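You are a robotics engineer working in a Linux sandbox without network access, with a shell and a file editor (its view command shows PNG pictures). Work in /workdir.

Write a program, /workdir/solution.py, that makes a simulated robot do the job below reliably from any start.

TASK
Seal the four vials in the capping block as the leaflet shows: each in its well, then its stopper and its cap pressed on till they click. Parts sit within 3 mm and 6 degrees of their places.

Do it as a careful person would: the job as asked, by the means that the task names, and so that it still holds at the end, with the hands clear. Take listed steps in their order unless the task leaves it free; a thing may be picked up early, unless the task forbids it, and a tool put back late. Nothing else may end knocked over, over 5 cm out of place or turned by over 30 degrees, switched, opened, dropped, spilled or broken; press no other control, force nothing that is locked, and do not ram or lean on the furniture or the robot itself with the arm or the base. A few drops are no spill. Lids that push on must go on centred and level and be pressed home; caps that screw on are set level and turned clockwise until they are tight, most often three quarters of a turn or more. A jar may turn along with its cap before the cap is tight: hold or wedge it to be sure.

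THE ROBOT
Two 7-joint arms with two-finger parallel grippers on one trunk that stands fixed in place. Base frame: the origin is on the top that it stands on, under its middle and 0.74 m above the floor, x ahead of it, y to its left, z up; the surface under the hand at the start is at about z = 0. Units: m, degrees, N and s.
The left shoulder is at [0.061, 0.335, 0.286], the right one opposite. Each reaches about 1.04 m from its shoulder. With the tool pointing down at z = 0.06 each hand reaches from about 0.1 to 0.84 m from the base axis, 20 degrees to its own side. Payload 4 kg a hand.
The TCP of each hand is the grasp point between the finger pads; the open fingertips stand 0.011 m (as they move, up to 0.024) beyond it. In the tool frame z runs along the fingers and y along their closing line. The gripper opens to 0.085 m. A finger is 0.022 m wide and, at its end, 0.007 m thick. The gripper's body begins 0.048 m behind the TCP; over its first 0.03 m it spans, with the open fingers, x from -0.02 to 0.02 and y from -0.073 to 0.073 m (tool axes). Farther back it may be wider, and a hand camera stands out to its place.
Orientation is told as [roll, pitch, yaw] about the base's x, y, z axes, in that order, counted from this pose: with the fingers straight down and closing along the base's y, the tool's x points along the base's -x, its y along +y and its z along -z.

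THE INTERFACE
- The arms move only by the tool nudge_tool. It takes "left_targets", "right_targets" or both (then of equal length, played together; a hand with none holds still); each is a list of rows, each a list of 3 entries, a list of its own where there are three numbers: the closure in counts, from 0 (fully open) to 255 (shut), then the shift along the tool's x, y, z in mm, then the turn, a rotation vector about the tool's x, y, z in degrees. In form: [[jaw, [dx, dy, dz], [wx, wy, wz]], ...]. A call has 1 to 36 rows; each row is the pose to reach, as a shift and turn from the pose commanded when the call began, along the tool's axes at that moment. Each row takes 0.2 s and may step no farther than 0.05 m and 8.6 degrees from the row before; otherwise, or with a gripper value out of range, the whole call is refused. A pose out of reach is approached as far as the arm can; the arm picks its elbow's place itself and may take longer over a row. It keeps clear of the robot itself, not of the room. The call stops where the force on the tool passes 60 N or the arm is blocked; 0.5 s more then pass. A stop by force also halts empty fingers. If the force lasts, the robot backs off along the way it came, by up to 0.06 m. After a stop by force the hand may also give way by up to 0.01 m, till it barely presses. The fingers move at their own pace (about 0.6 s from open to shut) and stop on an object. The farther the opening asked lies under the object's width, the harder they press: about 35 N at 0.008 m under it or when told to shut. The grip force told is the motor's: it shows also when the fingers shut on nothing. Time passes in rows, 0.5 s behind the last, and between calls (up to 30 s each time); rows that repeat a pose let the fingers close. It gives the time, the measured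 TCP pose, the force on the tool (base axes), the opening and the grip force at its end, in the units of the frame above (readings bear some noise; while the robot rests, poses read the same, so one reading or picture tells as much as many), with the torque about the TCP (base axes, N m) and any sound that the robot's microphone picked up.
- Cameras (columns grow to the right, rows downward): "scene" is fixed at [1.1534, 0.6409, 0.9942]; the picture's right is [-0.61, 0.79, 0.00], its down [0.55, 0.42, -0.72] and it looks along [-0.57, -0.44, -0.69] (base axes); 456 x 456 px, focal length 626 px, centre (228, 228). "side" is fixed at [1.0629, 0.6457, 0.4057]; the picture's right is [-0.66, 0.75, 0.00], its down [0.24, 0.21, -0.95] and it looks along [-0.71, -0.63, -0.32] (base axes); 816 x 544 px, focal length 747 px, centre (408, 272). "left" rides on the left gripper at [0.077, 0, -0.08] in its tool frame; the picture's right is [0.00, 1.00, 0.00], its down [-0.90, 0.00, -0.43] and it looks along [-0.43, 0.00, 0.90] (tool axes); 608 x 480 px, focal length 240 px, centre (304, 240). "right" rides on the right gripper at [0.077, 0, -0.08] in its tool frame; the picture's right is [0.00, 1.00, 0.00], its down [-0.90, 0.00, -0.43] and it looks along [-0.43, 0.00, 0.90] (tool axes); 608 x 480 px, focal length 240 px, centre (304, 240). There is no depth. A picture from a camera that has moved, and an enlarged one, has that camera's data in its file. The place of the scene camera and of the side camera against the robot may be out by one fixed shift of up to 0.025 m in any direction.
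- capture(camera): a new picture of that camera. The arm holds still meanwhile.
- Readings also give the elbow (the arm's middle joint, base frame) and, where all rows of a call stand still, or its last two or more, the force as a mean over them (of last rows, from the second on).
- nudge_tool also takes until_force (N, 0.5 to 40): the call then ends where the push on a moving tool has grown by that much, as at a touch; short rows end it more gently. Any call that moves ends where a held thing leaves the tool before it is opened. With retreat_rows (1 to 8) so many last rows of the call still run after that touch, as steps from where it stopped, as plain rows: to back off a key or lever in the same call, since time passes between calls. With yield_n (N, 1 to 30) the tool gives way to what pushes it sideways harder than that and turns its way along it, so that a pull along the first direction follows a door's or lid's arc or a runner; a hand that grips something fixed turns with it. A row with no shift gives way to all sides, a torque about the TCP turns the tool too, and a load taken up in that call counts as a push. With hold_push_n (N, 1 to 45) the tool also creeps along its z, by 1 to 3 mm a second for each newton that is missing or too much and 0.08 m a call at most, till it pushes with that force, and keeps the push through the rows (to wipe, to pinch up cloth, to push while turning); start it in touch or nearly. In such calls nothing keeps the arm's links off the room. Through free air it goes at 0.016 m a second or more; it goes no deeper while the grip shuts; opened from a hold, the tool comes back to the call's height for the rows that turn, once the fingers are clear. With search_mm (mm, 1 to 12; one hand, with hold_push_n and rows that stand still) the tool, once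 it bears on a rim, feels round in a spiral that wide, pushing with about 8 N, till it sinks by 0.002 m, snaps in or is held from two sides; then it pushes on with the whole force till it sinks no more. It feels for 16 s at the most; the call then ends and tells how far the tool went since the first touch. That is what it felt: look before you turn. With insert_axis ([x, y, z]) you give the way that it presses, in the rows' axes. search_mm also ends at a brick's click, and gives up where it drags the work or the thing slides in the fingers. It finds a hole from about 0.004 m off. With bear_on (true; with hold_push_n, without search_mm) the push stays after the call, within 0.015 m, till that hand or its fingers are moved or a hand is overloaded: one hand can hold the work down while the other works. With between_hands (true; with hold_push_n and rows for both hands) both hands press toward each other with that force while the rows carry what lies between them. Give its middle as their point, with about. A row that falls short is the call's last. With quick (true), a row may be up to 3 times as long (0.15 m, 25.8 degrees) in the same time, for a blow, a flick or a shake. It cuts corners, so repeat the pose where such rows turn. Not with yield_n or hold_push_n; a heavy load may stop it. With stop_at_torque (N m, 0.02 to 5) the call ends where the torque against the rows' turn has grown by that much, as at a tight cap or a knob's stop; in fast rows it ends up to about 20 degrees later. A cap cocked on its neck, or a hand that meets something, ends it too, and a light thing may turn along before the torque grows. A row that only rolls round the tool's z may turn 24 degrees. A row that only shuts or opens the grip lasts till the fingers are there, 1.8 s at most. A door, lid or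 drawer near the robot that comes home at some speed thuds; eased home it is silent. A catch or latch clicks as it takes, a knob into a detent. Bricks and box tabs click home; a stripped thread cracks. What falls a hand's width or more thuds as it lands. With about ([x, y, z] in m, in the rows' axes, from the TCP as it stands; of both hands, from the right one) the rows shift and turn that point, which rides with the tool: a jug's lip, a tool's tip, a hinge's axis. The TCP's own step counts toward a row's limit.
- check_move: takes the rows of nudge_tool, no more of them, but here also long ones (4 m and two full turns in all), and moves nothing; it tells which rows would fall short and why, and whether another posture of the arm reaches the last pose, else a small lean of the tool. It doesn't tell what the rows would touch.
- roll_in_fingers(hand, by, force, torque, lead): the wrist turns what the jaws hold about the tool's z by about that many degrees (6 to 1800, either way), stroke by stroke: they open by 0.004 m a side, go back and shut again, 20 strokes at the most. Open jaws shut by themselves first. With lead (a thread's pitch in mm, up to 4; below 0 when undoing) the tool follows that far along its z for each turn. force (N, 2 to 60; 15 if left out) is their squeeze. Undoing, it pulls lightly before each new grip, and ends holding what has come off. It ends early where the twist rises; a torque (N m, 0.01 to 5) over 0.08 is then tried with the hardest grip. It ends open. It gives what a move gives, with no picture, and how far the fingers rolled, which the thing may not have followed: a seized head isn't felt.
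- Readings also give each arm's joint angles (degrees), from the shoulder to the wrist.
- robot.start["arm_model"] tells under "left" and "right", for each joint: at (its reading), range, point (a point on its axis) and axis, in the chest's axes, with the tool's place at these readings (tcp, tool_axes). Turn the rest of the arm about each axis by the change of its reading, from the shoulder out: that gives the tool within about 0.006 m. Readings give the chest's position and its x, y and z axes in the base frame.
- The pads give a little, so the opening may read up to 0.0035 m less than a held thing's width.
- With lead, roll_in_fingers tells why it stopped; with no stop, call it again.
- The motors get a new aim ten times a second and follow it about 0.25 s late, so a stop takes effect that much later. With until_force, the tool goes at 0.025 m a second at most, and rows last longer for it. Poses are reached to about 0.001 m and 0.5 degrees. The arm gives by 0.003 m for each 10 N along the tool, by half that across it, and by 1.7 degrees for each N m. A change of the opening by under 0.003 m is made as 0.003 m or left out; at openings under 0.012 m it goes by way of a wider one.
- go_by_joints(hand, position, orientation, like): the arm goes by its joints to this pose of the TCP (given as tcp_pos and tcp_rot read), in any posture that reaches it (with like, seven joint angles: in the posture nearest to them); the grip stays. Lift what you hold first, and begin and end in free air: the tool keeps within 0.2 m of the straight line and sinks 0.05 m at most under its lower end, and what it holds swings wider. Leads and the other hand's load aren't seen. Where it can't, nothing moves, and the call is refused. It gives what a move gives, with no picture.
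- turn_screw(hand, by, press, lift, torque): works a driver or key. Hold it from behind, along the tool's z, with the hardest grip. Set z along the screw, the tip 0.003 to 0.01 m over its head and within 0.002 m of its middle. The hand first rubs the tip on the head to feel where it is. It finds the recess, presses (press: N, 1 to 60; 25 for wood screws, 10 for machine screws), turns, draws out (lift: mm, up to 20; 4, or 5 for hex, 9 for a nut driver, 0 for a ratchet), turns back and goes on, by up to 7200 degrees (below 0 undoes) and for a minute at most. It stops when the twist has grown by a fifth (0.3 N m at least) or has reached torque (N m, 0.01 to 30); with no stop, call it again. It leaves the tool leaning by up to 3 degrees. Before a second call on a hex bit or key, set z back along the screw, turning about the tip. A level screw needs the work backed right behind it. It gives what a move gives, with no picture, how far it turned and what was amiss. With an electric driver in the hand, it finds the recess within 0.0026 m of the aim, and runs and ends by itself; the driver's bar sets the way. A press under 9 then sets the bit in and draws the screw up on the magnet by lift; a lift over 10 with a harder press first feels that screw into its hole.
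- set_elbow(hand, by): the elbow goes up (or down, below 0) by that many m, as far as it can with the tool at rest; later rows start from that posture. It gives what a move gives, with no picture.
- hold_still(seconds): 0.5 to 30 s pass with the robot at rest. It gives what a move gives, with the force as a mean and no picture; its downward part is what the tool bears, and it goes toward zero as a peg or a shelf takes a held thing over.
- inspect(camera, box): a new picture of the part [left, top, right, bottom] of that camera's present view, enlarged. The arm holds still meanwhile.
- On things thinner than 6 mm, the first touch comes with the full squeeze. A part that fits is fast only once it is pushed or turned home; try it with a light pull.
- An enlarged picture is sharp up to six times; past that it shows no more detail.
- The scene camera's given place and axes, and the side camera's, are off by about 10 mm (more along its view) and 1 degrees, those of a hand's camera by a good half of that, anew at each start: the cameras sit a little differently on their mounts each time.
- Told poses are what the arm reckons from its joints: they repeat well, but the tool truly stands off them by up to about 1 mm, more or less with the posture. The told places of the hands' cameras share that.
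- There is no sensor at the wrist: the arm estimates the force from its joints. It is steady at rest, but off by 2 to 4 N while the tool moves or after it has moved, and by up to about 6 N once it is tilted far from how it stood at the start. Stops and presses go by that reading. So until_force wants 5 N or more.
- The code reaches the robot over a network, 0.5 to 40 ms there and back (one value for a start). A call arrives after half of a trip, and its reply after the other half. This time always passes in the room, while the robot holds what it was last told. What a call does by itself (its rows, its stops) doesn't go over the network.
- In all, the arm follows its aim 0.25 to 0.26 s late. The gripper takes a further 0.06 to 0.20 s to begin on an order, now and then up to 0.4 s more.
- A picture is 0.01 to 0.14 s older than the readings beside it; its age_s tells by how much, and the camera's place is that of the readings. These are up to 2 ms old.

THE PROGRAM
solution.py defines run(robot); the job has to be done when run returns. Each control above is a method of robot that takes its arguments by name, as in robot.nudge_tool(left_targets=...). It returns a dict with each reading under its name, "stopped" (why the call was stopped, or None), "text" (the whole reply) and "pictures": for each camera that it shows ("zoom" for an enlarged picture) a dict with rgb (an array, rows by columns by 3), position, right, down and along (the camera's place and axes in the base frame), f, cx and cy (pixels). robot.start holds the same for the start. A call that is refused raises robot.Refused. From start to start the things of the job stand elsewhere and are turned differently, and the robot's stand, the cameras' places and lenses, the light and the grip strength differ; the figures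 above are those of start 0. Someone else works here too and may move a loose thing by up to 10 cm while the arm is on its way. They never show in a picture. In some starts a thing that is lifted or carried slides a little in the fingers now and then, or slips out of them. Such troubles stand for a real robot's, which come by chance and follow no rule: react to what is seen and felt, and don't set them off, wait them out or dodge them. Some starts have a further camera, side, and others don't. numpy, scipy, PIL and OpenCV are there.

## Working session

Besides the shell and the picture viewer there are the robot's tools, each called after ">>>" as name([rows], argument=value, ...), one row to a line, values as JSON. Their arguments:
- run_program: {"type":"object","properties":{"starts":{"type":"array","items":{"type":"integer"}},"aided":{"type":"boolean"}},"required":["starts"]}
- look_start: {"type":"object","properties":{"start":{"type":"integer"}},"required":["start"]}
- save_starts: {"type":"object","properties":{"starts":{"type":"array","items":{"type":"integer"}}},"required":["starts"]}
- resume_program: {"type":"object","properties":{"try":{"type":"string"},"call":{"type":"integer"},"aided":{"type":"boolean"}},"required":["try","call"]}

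Start 0 reads:
time_s: 0.0
left_tcp_pos: [0.5149, 0.4701, 0.2517]
left_tcp_rot: [0.0, 0.0, 0.0]
left_contact_force: [0.0, 0.0, 0.0]
left_moment: [0.0, 0.0, 0.0]
left_grip_width: 0.0851
left_gripper_force: 0.0
left_joint angles: [9.1, 28.7, 41.7, 85.3, -19.5, 73.4, -145.4]
left_elbow: [0.264, 0.304, 0.6532]
right_tcp_pos: [0.3726, -0.0538, 0.2968]
right_tcp_rot: [0.0, 0.0, -0.1]
right_contact_force: [0.0, 0.0, 0.0]
right_moment: [0.0, 0.0, 0.0]
right_grip_width: 0.0851
right_gripper_force: 0.0
right_joint angles: [33.1, 16.3, -11.0, 89.6, 3.2, 74.4, 135.5]
right_elbow: [0.161, -0.2708, 0.6901]
chest position: [0.0002, 0.0001, 0.2856]
chest axes: [[1.0, 0.0, 0.0], [0.0, 1.0, 0.0], [0.0, 0.0, 1.0]]
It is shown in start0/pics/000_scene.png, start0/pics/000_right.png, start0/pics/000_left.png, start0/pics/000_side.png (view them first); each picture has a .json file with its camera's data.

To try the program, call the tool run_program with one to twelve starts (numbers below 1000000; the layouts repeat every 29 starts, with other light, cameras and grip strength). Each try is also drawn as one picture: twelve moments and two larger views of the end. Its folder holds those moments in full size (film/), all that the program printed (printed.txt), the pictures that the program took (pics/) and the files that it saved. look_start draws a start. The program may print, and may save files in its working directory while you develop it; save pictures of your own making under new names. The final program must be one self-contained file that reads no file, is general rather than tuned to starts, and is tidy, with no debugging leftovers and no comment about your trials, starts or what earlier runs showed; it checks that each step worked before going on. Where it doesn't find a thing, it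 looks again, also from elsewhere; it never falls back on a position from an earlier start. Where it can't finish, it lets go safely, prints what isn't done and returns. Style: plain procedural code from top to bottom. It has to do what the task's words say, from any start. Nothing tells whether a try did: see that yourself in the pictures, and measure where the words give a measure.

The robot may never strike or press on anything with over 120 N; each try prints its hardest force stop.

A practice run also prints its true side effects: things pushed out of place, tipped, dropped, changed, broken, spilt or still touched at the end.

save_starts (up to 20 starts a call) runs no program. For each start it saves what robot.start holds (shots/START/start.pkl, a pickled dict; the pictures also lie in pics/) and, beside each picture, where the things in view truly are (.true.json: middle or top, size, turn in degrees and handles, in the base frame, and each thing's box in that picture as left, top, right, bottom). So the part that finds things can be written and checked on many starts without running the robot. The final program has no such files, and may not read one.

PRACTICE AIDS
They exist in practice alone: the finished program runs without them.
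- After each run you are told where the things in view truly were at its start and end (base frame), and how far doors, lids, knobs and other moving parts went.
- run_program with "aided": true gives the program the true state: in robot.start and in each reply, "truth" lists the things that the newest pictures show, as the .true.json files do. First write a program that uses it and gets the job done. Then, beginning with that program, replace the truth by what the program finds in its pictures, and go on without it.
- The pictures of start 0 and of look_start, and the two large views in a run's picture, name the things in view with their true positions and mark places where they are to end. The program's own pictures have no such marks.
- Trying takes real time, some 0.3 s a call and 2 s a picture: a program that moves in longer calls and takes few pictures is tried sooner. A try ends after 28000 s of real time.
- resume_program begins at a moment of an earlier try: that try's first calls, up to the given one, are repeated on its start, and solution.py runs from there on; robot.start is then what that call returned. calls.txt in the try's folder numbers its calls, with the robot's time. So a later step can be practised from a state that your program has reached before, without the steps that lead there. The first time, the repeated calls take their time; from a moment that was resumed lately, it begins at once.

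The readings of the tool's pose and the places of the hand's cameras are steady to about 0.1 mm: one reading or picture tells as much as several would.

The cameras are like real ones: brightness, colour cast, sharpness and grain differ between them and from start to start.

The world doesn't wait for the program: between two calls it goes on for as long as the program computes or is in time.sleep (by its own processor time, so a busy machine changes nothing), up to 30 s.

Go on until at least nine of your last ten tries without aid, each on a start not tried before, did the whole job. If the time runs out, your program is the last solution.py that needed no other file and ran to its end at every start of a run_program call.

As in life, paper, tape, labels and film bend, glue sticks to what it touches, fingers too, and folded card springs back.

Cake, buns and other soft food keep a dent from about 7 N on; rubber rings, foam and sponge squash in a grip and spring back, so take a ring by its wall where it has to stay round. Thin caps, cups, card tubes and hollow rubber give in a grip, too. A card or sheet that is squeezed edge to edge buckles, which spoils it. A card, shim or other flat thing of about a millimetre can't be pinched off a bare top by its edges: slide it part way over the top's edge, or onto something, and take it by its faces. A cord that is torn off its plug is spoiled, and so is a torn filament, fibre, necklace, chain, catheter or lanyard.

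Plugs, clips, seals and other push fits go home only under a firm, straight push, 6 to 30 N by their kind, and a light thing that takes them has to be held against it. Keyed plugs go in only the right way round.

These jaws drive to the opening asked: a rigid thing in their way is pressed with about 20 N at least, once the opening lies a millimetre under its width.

```bash
cd /workdir; ls -laR . | head -50; cat start0/pics/*.json
```

```text
.:
total 16
drwxr-xr-x  4 agent agent 4096 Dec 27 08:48 .
drwxr-xr-x 22 root  root  4096 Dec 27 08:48 ..
drwxr-xr-x  2 agent agent 4096 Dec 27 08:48 pics
drwxr-xr-x  3 agent agent 4096 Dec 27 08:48 start0

./pics:
total 8
drwxr-xr-x 2 agent agent 4096 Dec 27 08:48 .
drwxr-xr-x 4 agent agent 4096 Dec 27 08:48 ..

./start0:
total 12
drwxr-xr-x 3 agent agent 4096 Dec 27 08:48 .
drwxr-xr-x 4 agent agent 4096 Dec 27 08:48 ..
drwxr-xr-x 2 agent agent 4096 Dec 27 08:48 pics

./start0/pics:
total 1820
drwxr-xr-x 2 agent agent   4096 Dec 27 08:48 .
drwxr-xr-x 3 agent agent   4096 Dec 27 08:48 ..
-rw-r--r-- 1 agent agent    194 Jan  1  1970 000_left.json
-rw-r--r-- 1 agent agent 315349 Jan  1  1970 000_left.png
-rw-r--r-- 1 agent agent    195 Jan  1  1970 000_right.json
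-rw-r--r-- 1 agent agent 481120 Jan  1  1970 000_right.png
-rw-r--r-- 1 agent agent    196 Jan  1  1970 000_scene.json
-rw-r--r-- 1 agent agent 334342 Jan  1  1970 000_scene.png
-rw-r--r-- 1 agent agent    198 Jan  1  1970 000_side.json
-rw-r--r-- 1 agent agent 704340 Jan  1  1970 000_side.png
{"position": [0.4378, 0.4706, 0.3321], "right": [-0.0013, 1.0, -0.0005], "down": [0.903, 0.0013, 0.4296], "along": [0.4296, 0.0002, -0.903], "f": 240.3, "cx": 304.0, "cy": 240.0, "age_s": 0.024}{"position": [0.2942, -0.0538, 0.3766], "right": [0.0003, 1.0, -0.0], "down": [0.9032, -0.0002, 0.4293], "along": [0.4293, -0.0001, -0.9032], "f": 240.3, "cx": 304.0, "cy": 240.0, "age_s": 0.034}{"position": [1.1534, 0.6409, 0.9942], "right": [-0.608, 0.7939, 0.0], "down": [0.5496, 0.4209, -0.7217], "along": [-0.573, -0.4388, -0.6922], "f": 626.4, "cx": 228.0, "cy": 228.0, "age_s": 0.046}{"position": [1.0629, 0.6457, 0.4057], "right": [-0.6613, 0.7502, 0.0], "down": [0.2406, 0.2121, -0.9472], "along": [-0.7105, -0.6263, -0.3208], "f": 747.3, "cx": 408.0, "cy": 272.0, "age_s": 0.041}
```

View /workdir/start0/pics/000_scene.png

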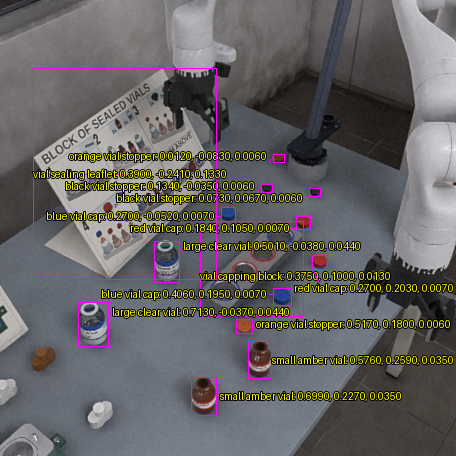

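View /workdir/start0/pics/000_right.png

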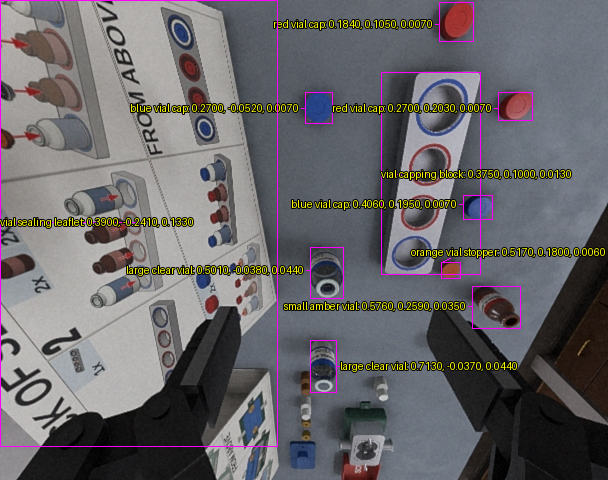

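View /workdir/start0/pics/000_left.png

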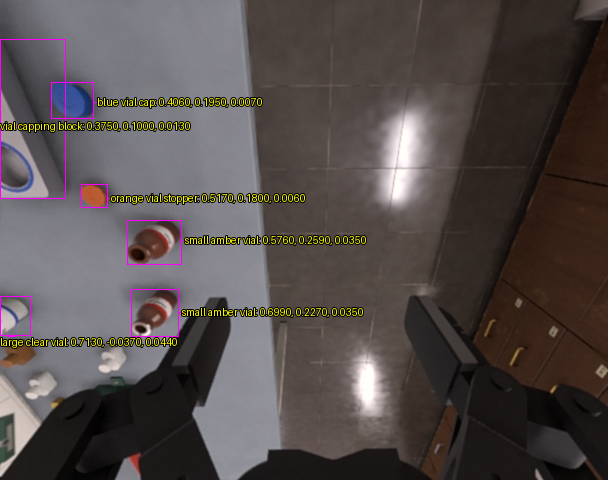

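View /workdir/start0/pics/000_side.png

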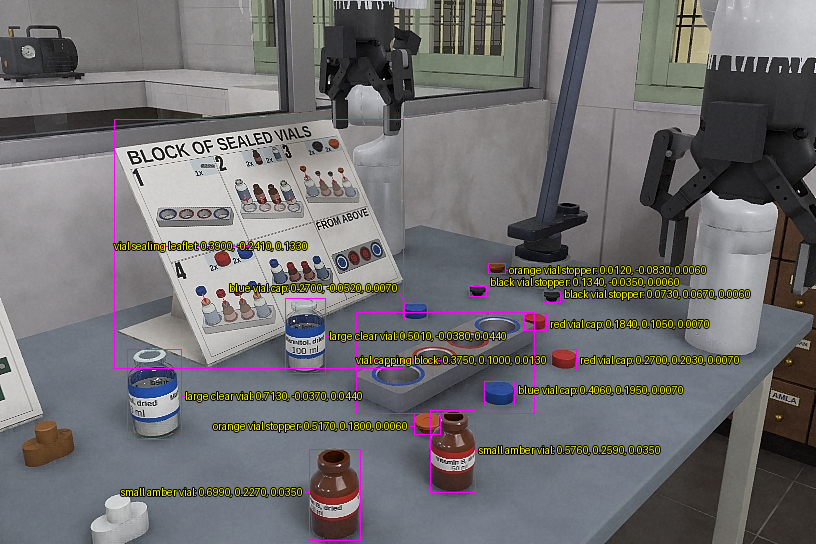

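>>> save_starts(starts=[0,1,2,3,4,5,6,7,8,9,10,11,12,13,14,15,16,17,18,19])

```text
shots/0: start.pkl, pics/000_scene.true.json, pics/000_right.true.json, pics/000_left.true.json, pics/000_side.true.json
shots/1: start.pkl, pics/000_scene.true.json, pics/000_right.true.json, pics/000_left.true.json, pics/000_side.true.json
shots/2: start.pkl, pics/000_scene.true.json, pics/000_right.true.json, pics/000_left.true.json, pics/000_side.true.json
shots/3: start.pkl, pics/000_scene.true.json, pics/000_right.true.json, pics/000_left.true.json, pics/000_side.true.json
shots/4: start.pkl, pics/000_scene.true.json, pics/000_right.true.json, pics/000_left.true.json, pics/000_side.true.json
shots/5: start.pkl, pics/000_scene.true.json, pics/000_right.true.json, pics/000_left.true.json, pics/000_side.true.json
shots/6: start.pkl, pics/000_scene.true.json, pics/000_right.true.json, pics/000_left.true.json, pics/000_side.true.json
shots/7: start.pkl, pics/000_scene.true.json, pics/000_right.true.json, pics/000_left.true.json, pics/000_side.true.json
shots/8: start.pkl, pics/000_scene.true.json, pics/000_right.true.json, pics/000_left.true.json, pics/000_side.true.json
shots/9: start.pkl, pics/000_scene.true.json, pics/000_right.true.json, pics/000_left.true.json, pics/000_side.true.json
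shots/10: start.pkl, pics/000_scene.true.json, pics/000_right.true.json, pics/000_left.true.json, pics/000_side.true.json
shots/11: start.pkl, pics/000_scene.true.json, pics/000_right.true.json, pics/000_left.true.json, pics/000_side.true.json
shots/12: start.pkl, pics/000_scene.true.json, pics/000_right.true.json, pics/000_left.true.json, pics/000_side.true.json
shots/13: start.pkl, pics/000_scene.true.json, pics/000_right.true.json, pics/000_left.true.json, pics/000_side.true.json
start 14: the simulator could not run this start; take another
shots/15: start.pkl, pics/000_scene.true.json, pics/000_right.true.json, pics/000_left.true.json, pics/000_side.true.json
shots/16: start.pkl, pics/000_scene.true.json, pics/000_right.true.json, pics/000_left.true.json, pics/000_side.true.json
shots/17: start.pkl, pics/000_scene.true.json, pics/000_right.true.json, pics/000_left.true.json, pics/000_side.true.json
shots/18: start.pkl, pics/000_scene.true.json, pics/000_right.true.json, pics/000_left.true.json, pics/000_side.true.json
shots/19: start.pkl, pics/000_scene.true.json, pics/000_right.true.json, pics/000_left.true.json, pics/000_side.true.json
```

```bash
cd /workdir; nproc; free -g; python3 -c "import cv2, scipy, numpy, PIL, sys; print(cv2.__version__, scipy.__version__, numpy.__version__, PIL.__version__, sys.version)"; pip list 2>/dev/null
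```

```text
2
               total        used        free      shared  buff/cache   available
Mem:               3           0           3           0           0           3
Swap:              0           0           0
4.12.0 1.16.1 2.3.5 12.3.0 3.13.15 (main, Aug  5 2026, 12:25:43) [GCC 15.3.0]
```

>>> save_starts(starts=[20,21,22,23,24,25,26,27,28,29,30,31,43])

```text
shots/20: start.pkl, pics/000_scene.true.json, pics/000_right.true.json, pics/000_left.true.json, pics/000_side.true.json
shots/21: start.pkl, pics/000_scene.true.json, pics/000_right.true.json, pics/000_left.true.json, pics/000_side.true.json
shots/22: start.pkl, pics/000_scene.true.json, pics/000_right.true.json, pics/000_left.true.json, pics/000_side.true.json
shots/23: start.pkl, pics/000_scene.true.json, pics/000_right.true.json, pics/000_left.true.json, pics/000_side.true.json
shots/24: start.pkl, pics/000_scene.true.json, pics/000_right.true.json, pics/000_left.true.json, pics/000_side.true.json
shots/25: start.pkl, pics/000_scene.true.json, pics/000_right.true.json, pics/000_left.true.json, pics/000_side.true.json
shots/26: start.pkl, pics/000_scene.true.json, pics/000_right.true.json, pics/000_left.true.json, pics/000_side.true.json
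shots/27: start.pkl, pics/000_scene.true.json, pics/000_right.true.json, pics/000_left.true.json, pics/000_side.true.json
shots/28: start.pkl, pics/000_scene.true.json, pics/000_right.true.json, pics/000_left.true.json, pics/000_side.true.json
shots/29: start.pkl, pics/000_scene.true.json, pics/000_right.true.json, pics/000_left.true.json, pics/000_side.true.json
shots/30: start.pkl, pics/000_scene.true.json, pics/000_right.true.json, pics/000_left.true.json, pics/000_side.true.json
shots/31: start.pkl, pics/000_scene.true.json, pics/000_right.true.json, pics/000_left.true.json, pics/000_side.true.json
shots/43: start.pkl, pics/000_scene.true.json, pics/000_right.true.json, pics/000_left.true.json, pics/000_side.true.json
```

```bash
cd /workdir; ls shots/0 shots/0/pics; cat shots/0/pics/000_scene.true.json; python3 -c "
import pickle
s=pickle.load(open('shots/0/start.pkl','rb'))
for k,v in s.items():
    if k=='pictures':
        for c,p in v.items(): print(c,{a:(b if a!='rgb' else b.shape) for a,b in p.items()})
    else: print(k,repr(v))
"
```

```text
shots/0:
pics
start.pkl

shots/0/pics:
000_left.json
000_left.png
000_left.true.json
000_right.json
000_right.png
000_right.true.json
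000_scene.json
000_scene.png
000_scene.true.json
000_side.json
000_side.png
000_side.true.json
{"time_s": 0.0, "things": [{"name": "vial capping block", "centre": [0.375, 0.1, 0.013], "size": [0.28, 0.076, 0.026], "yaw": -180.0, "tilt": 0, "foot_top_z": [0.0, 0.026], "box": [200, 221, 303, 316]}, {"name": "large clear vial", "centre": [0.501, -0.038, 0.044], "size": [0.049, 0.049, 0.088], "yaw": 48.0, "tilt": 0, "foot_top_z": [0.0, 0.088], "box": [154, 241, 179, 282]}, {"name": "small amber vial", "centre": [0.576, 0.259, 0.035], "size": [0.042, 0.042, 0.07], "yaw": 58.0, "tilt": 0, "foot_top_z": [0.0, 0.07], "box": [248, 341, 271, 378]}, {"name": "small amber vial", "centre": [0.699, 0.227, 0.035], "size": [0.042, 0.042, 0.07], "yaw": 179.0, "tilt": 0, "foot_top_z": [0.0, 0.07], "box": [191, 377, 216, 415]}, {"name": "large clear vial", "centre": [0.713, -0.037, 0.044], "size": [0.049, 0.049, 0.088], "yaw": -5.0, "tilt": 0, "foot_top_z": [0.0, 0.088], "box": [78, 302, 108, 346]}, {"name": "orange vial stopper", "centre": [0.517, 0.18, 0.006], "size": [0.031, 0.031, 0.012], "yaw": 51.0, "tilt": 0, "foot_top_z": [0.0, 0.012], "box": [236, 319, 252, 333]}, {"name": "blue vial cap", "centre": [0.27, -0.052, 0.007], "size": [0.036, 0.036, 0.014], "yaw": -53.0, "tilt": 0, "foot_top_z": [0.0, 0.014], "box": [221, 207, 235, 221]}, {"name": "black vial stopper", "centre": [0.134, -0.035, 0.006], "size": [0.027, 0.027, 0.012], "yaw": 95.0, "tilt": 0, "foot_top_z": [0.0, 0.012], "box": [261, 184, 272, 192]}, {"name": "red vial cap", "centre": [0.27, 0.203, 0.007], "size": [0.032, 0.032, 0.014], "yaw": 113.0, "tilt": 0, "foot_top_z": [0.0, 0.014], "box": [312, 255, 327, 269]}, {"name": "black vial stopper", "centre": [0.073, 0.067, 0.006], "size": [0.027, 0.027, 0.012], "yaw": -173.0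, "tilt": 0, "foot_top_z": [0.0, 0.012], "box": [309, 188, 320, 196]}, {"name": "red vial cap", "centre": [0.184, 0.105, 0.007], "size": [0.032, 0.032, 0.014], "yaw": 78.0, "tilt": 0, "foot_top_z": [0.0, 0.014], "box": [296, 216, 310, 229]}, {"name": "orange vial stopper", "centre": [0.012, -0.083, 0.006], "size": [0.031, 0.031, 0.012], "yaw": 58.0, "tilt": 0, "foot_top_z": [0.0, 0.012], "box": [273, 154, 284, 162]}, {"name": "blue vial cap", "centre": [0.406, 0.195, 0.007], "size": [0.036, 0.036, 0.014], "yaw": -58.0, "tilt": 0, "foot_top_z": [0.0, 0.014], "box": [273, 288, 291, 305]}, {"name": "vial sealing leaflet", "centre": [0.39, -0.241, 0.133], "size": [0.42, 0.193, 0.265], "yaw": -174.0, "tilt": 0, "foot_top_z": [0.0, 0.265], "box": [33, 68, 216, 279]}]}stopped None
text 'time_s: 0.0\nleft_tcp_pos: [0.5149, 0.4701, 0.2517]\nleft_tcp_rot: [0.0, 0.0, 0.0]\nleft_contact_force: [0.0, 0.0, 0.0]\nleft_moment: [0.0, 0.0, 0.0]\nleft_grip_width: 0.0851\nleft_gripper_force: 0.0\nleft_joint angles: [9.1, 28.7, 41.7, 85.3, -19.5, 73.4, -145.4]\nleft_elbow: [0.264, 0.304, 0.6532]\nright_tcp_pos: [0.3726, -0.0538, 0.2968]\nright_tcp_rot: [0.0, 0.0, -0.1]\nright_contact_force: [0.0, 0.0, 0.0]\nright_moment: [0.0, 0.0, 0.0]\nright_grip_width: 0.0851\nright_gripper_force: 0.0\nright_joint angles: [33.1, 16.3, -11.0, 89.6, 3.2, 74.4, 135.5]\nright_elbow: [0.161, -0.2708, 0.6901]\nchest position: [0.0002, 0.0001, 0.2856]\nchest axes: [[1.0, 0.0, 0.0], [0.0, 1.0, 0.0], [0.0, 0.0, 1.0]]'
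time_s 0.0
left_tcp_pos [0.5149, 0.4701, 0.2517]
left_tcp_rot [0.0, 0.0, 0.0]
left_contact_force [0.0, 0.0, 0.0]
left_moment [0.0, 0.0, 0.0]
left_grip_width 0.0851
left_gripper_force 0.0
left_joint angles [9.1, 28.7, 41.7, 85.3, -19.5, 73.4, -145.4]
left_elbow [0.264, 0.304, 0.6532]
right_tcp_pos [0.3726, -0.0538, 0.2968]
right_tcp_rot [0.0, 0.0, -0.1]
right_contact_force [0.0, 0.0, 0.0]
right_moment [0.0, 0.0, 0.0]
right_grip_width 0.0851
right_gripper_force 0.0
right_joint angles [33.1, 16.3, -11.0, 89.6, 3.2, 74.4, 135.5]
right_elbow [0.161, -0.2708, 0.6901]
chest position [0.0002, 0.0001, 0.2856]
chest axes [[1.0, 0.0, 0.0], [0.0, 1.0, 0.0], [0.0, 0.0, 1.0]]
scene {'position': array([1.1534, 0.6409, 0.9942]), 'right': array([-0.608 ,  0.7939,  0.    ]), 'down': array([ 0.5496,  0.4209, -0.7217]), 'along': array([-0.573 , -0.4388, -0.6922]), 'f': 626.4, 'cx': 228.0, 'cy': 228.0, 'age_s': 0.046, 'rgb': (456, 456, 3)}
right {'position': array([ 0.2942, -0.0538,  0.3766]), 'right': array([ 3.e-04,  1.e+00, -0.e+00]), 'down': array([ 9.032e-01, -2.000e-04,  4.293e-01]), 'along': array([ 4.293e-01, -1.000e-04, -9.032e-01]), 'f': 240.3, 'cx': 304.0, 'cy': 240.0, 'age_s': 0.034, 'rgb': (480, 608, 3)}
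left {'position': array([0.4378, 0.4706, 0.3321]), 'right': array([-1.3e-03,  1.0e+00, -5.0e-04]), 'down': array([0.903 , 0.0013, 0.4296]), 'along': array([ 4.296e-01,  2.000e-04, -9.030e-01]), 'f': 240.3, 'cx': 304.0, 'cy': 240.0, 'age_s': 0.024, 'rgb': (480, 608, 3)}
side {'position': array([1.0629, 0.6457, 0.4057]), 'right': array([-0.6613,  0.7502,  0.    ]), 'down': array([ 0.2406,  0.2121, -0.9472]), 'along': array([-0.7105, -0.6263, -0.3208]), 'f': 747.3, 'cx': 408.0, 'cy': 272.0, 'age_s': 0.041, 'rgb': (544, 816, 3)}
arm_model {'left': {'at': [9.12, 28.65, 41.73, 85.33, -19.45, 73.44, -145.35], 'range': [[-175.0, 175.0], [-126.0, 126.0], [-175.0, 175.0], [2.0, 145.0], [-175.0, 175.0], [-117.0, 117.0], [-175.0, 175.0]], 'point': [[0.06, 0.33, -0.1283], [0.0609, 0.3353, 0.0], [0.1615, 0.3256, 0.1847], [0.264, 0.3043, 0.3672], [0.4312, 0.4127, 0.3058], [0.5148, 0.4703, 0.2755], [0.5149, 0.4702, 0.1081]], 'axis': [[0.0, 0.0, -1.0], [0.1585, 0.9874, 0.0], [0.4735, -0.076, 0.8775], [-0.4584, 0.8295, 0.3192], [0.7882, 0.5453, -0.2852], [-0.569, 0.8224, -0.0001], [-0.0001, -0.0002, -1.0]], 'slides': [False, False, False, False, False, False, False], 'tcp': [0.5149, 0.4701, -0.034], 'tool_axes': [[-1.0, -0.0005, 0.0001], [-0.0005, 1.0, -0.0002], [-0.0001, -0.0002, -1.0]]}, 'right': {'at': [33.06, 16.28, -10.96, 89.56, 3.16, 74.45, 135.49], 'range': [[-175.0, 175.0], [-126.0, 126.0], [-175.0, 175.0], [2.0, 145.0], [-175.0, 175.0], [-117.0, 117.0], [-175.0, 175.0]], 'point': [[0.06, -0.33, -0.1283], [0.0629, -0.3345, 0.0], [0.1158, -0.3077, 0.202], [0.1609, -0.2709, 0.4043], [0.2999, -0.1257, 0.3488], [0.3726, -0.0541, 0.3204], [0.3725, -0.0539, 0.1529]], 'axis': [[0.0, 0.0, 1.0], [-0.5455, 0.8381, 0.0], [-0.2349, -0.1529, -0.9599], [-0.6885, 0.7233, 0.0533], [-0.6879, -0.6746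, 0.2679], [-0.7001, 0.714, 0.0002], [-0.0001, -0.0003, 1.0]], 'slides': [False, False, False, False, False, False, False], 'tcp': [0.3725, -0.0539, 0.0109], 'tool_axes': [[-1.0, 0.0012, -0.0001], [0.0012, 1.0, 0.0003], [0.0001, 0.0003, -1.0]]}}
```

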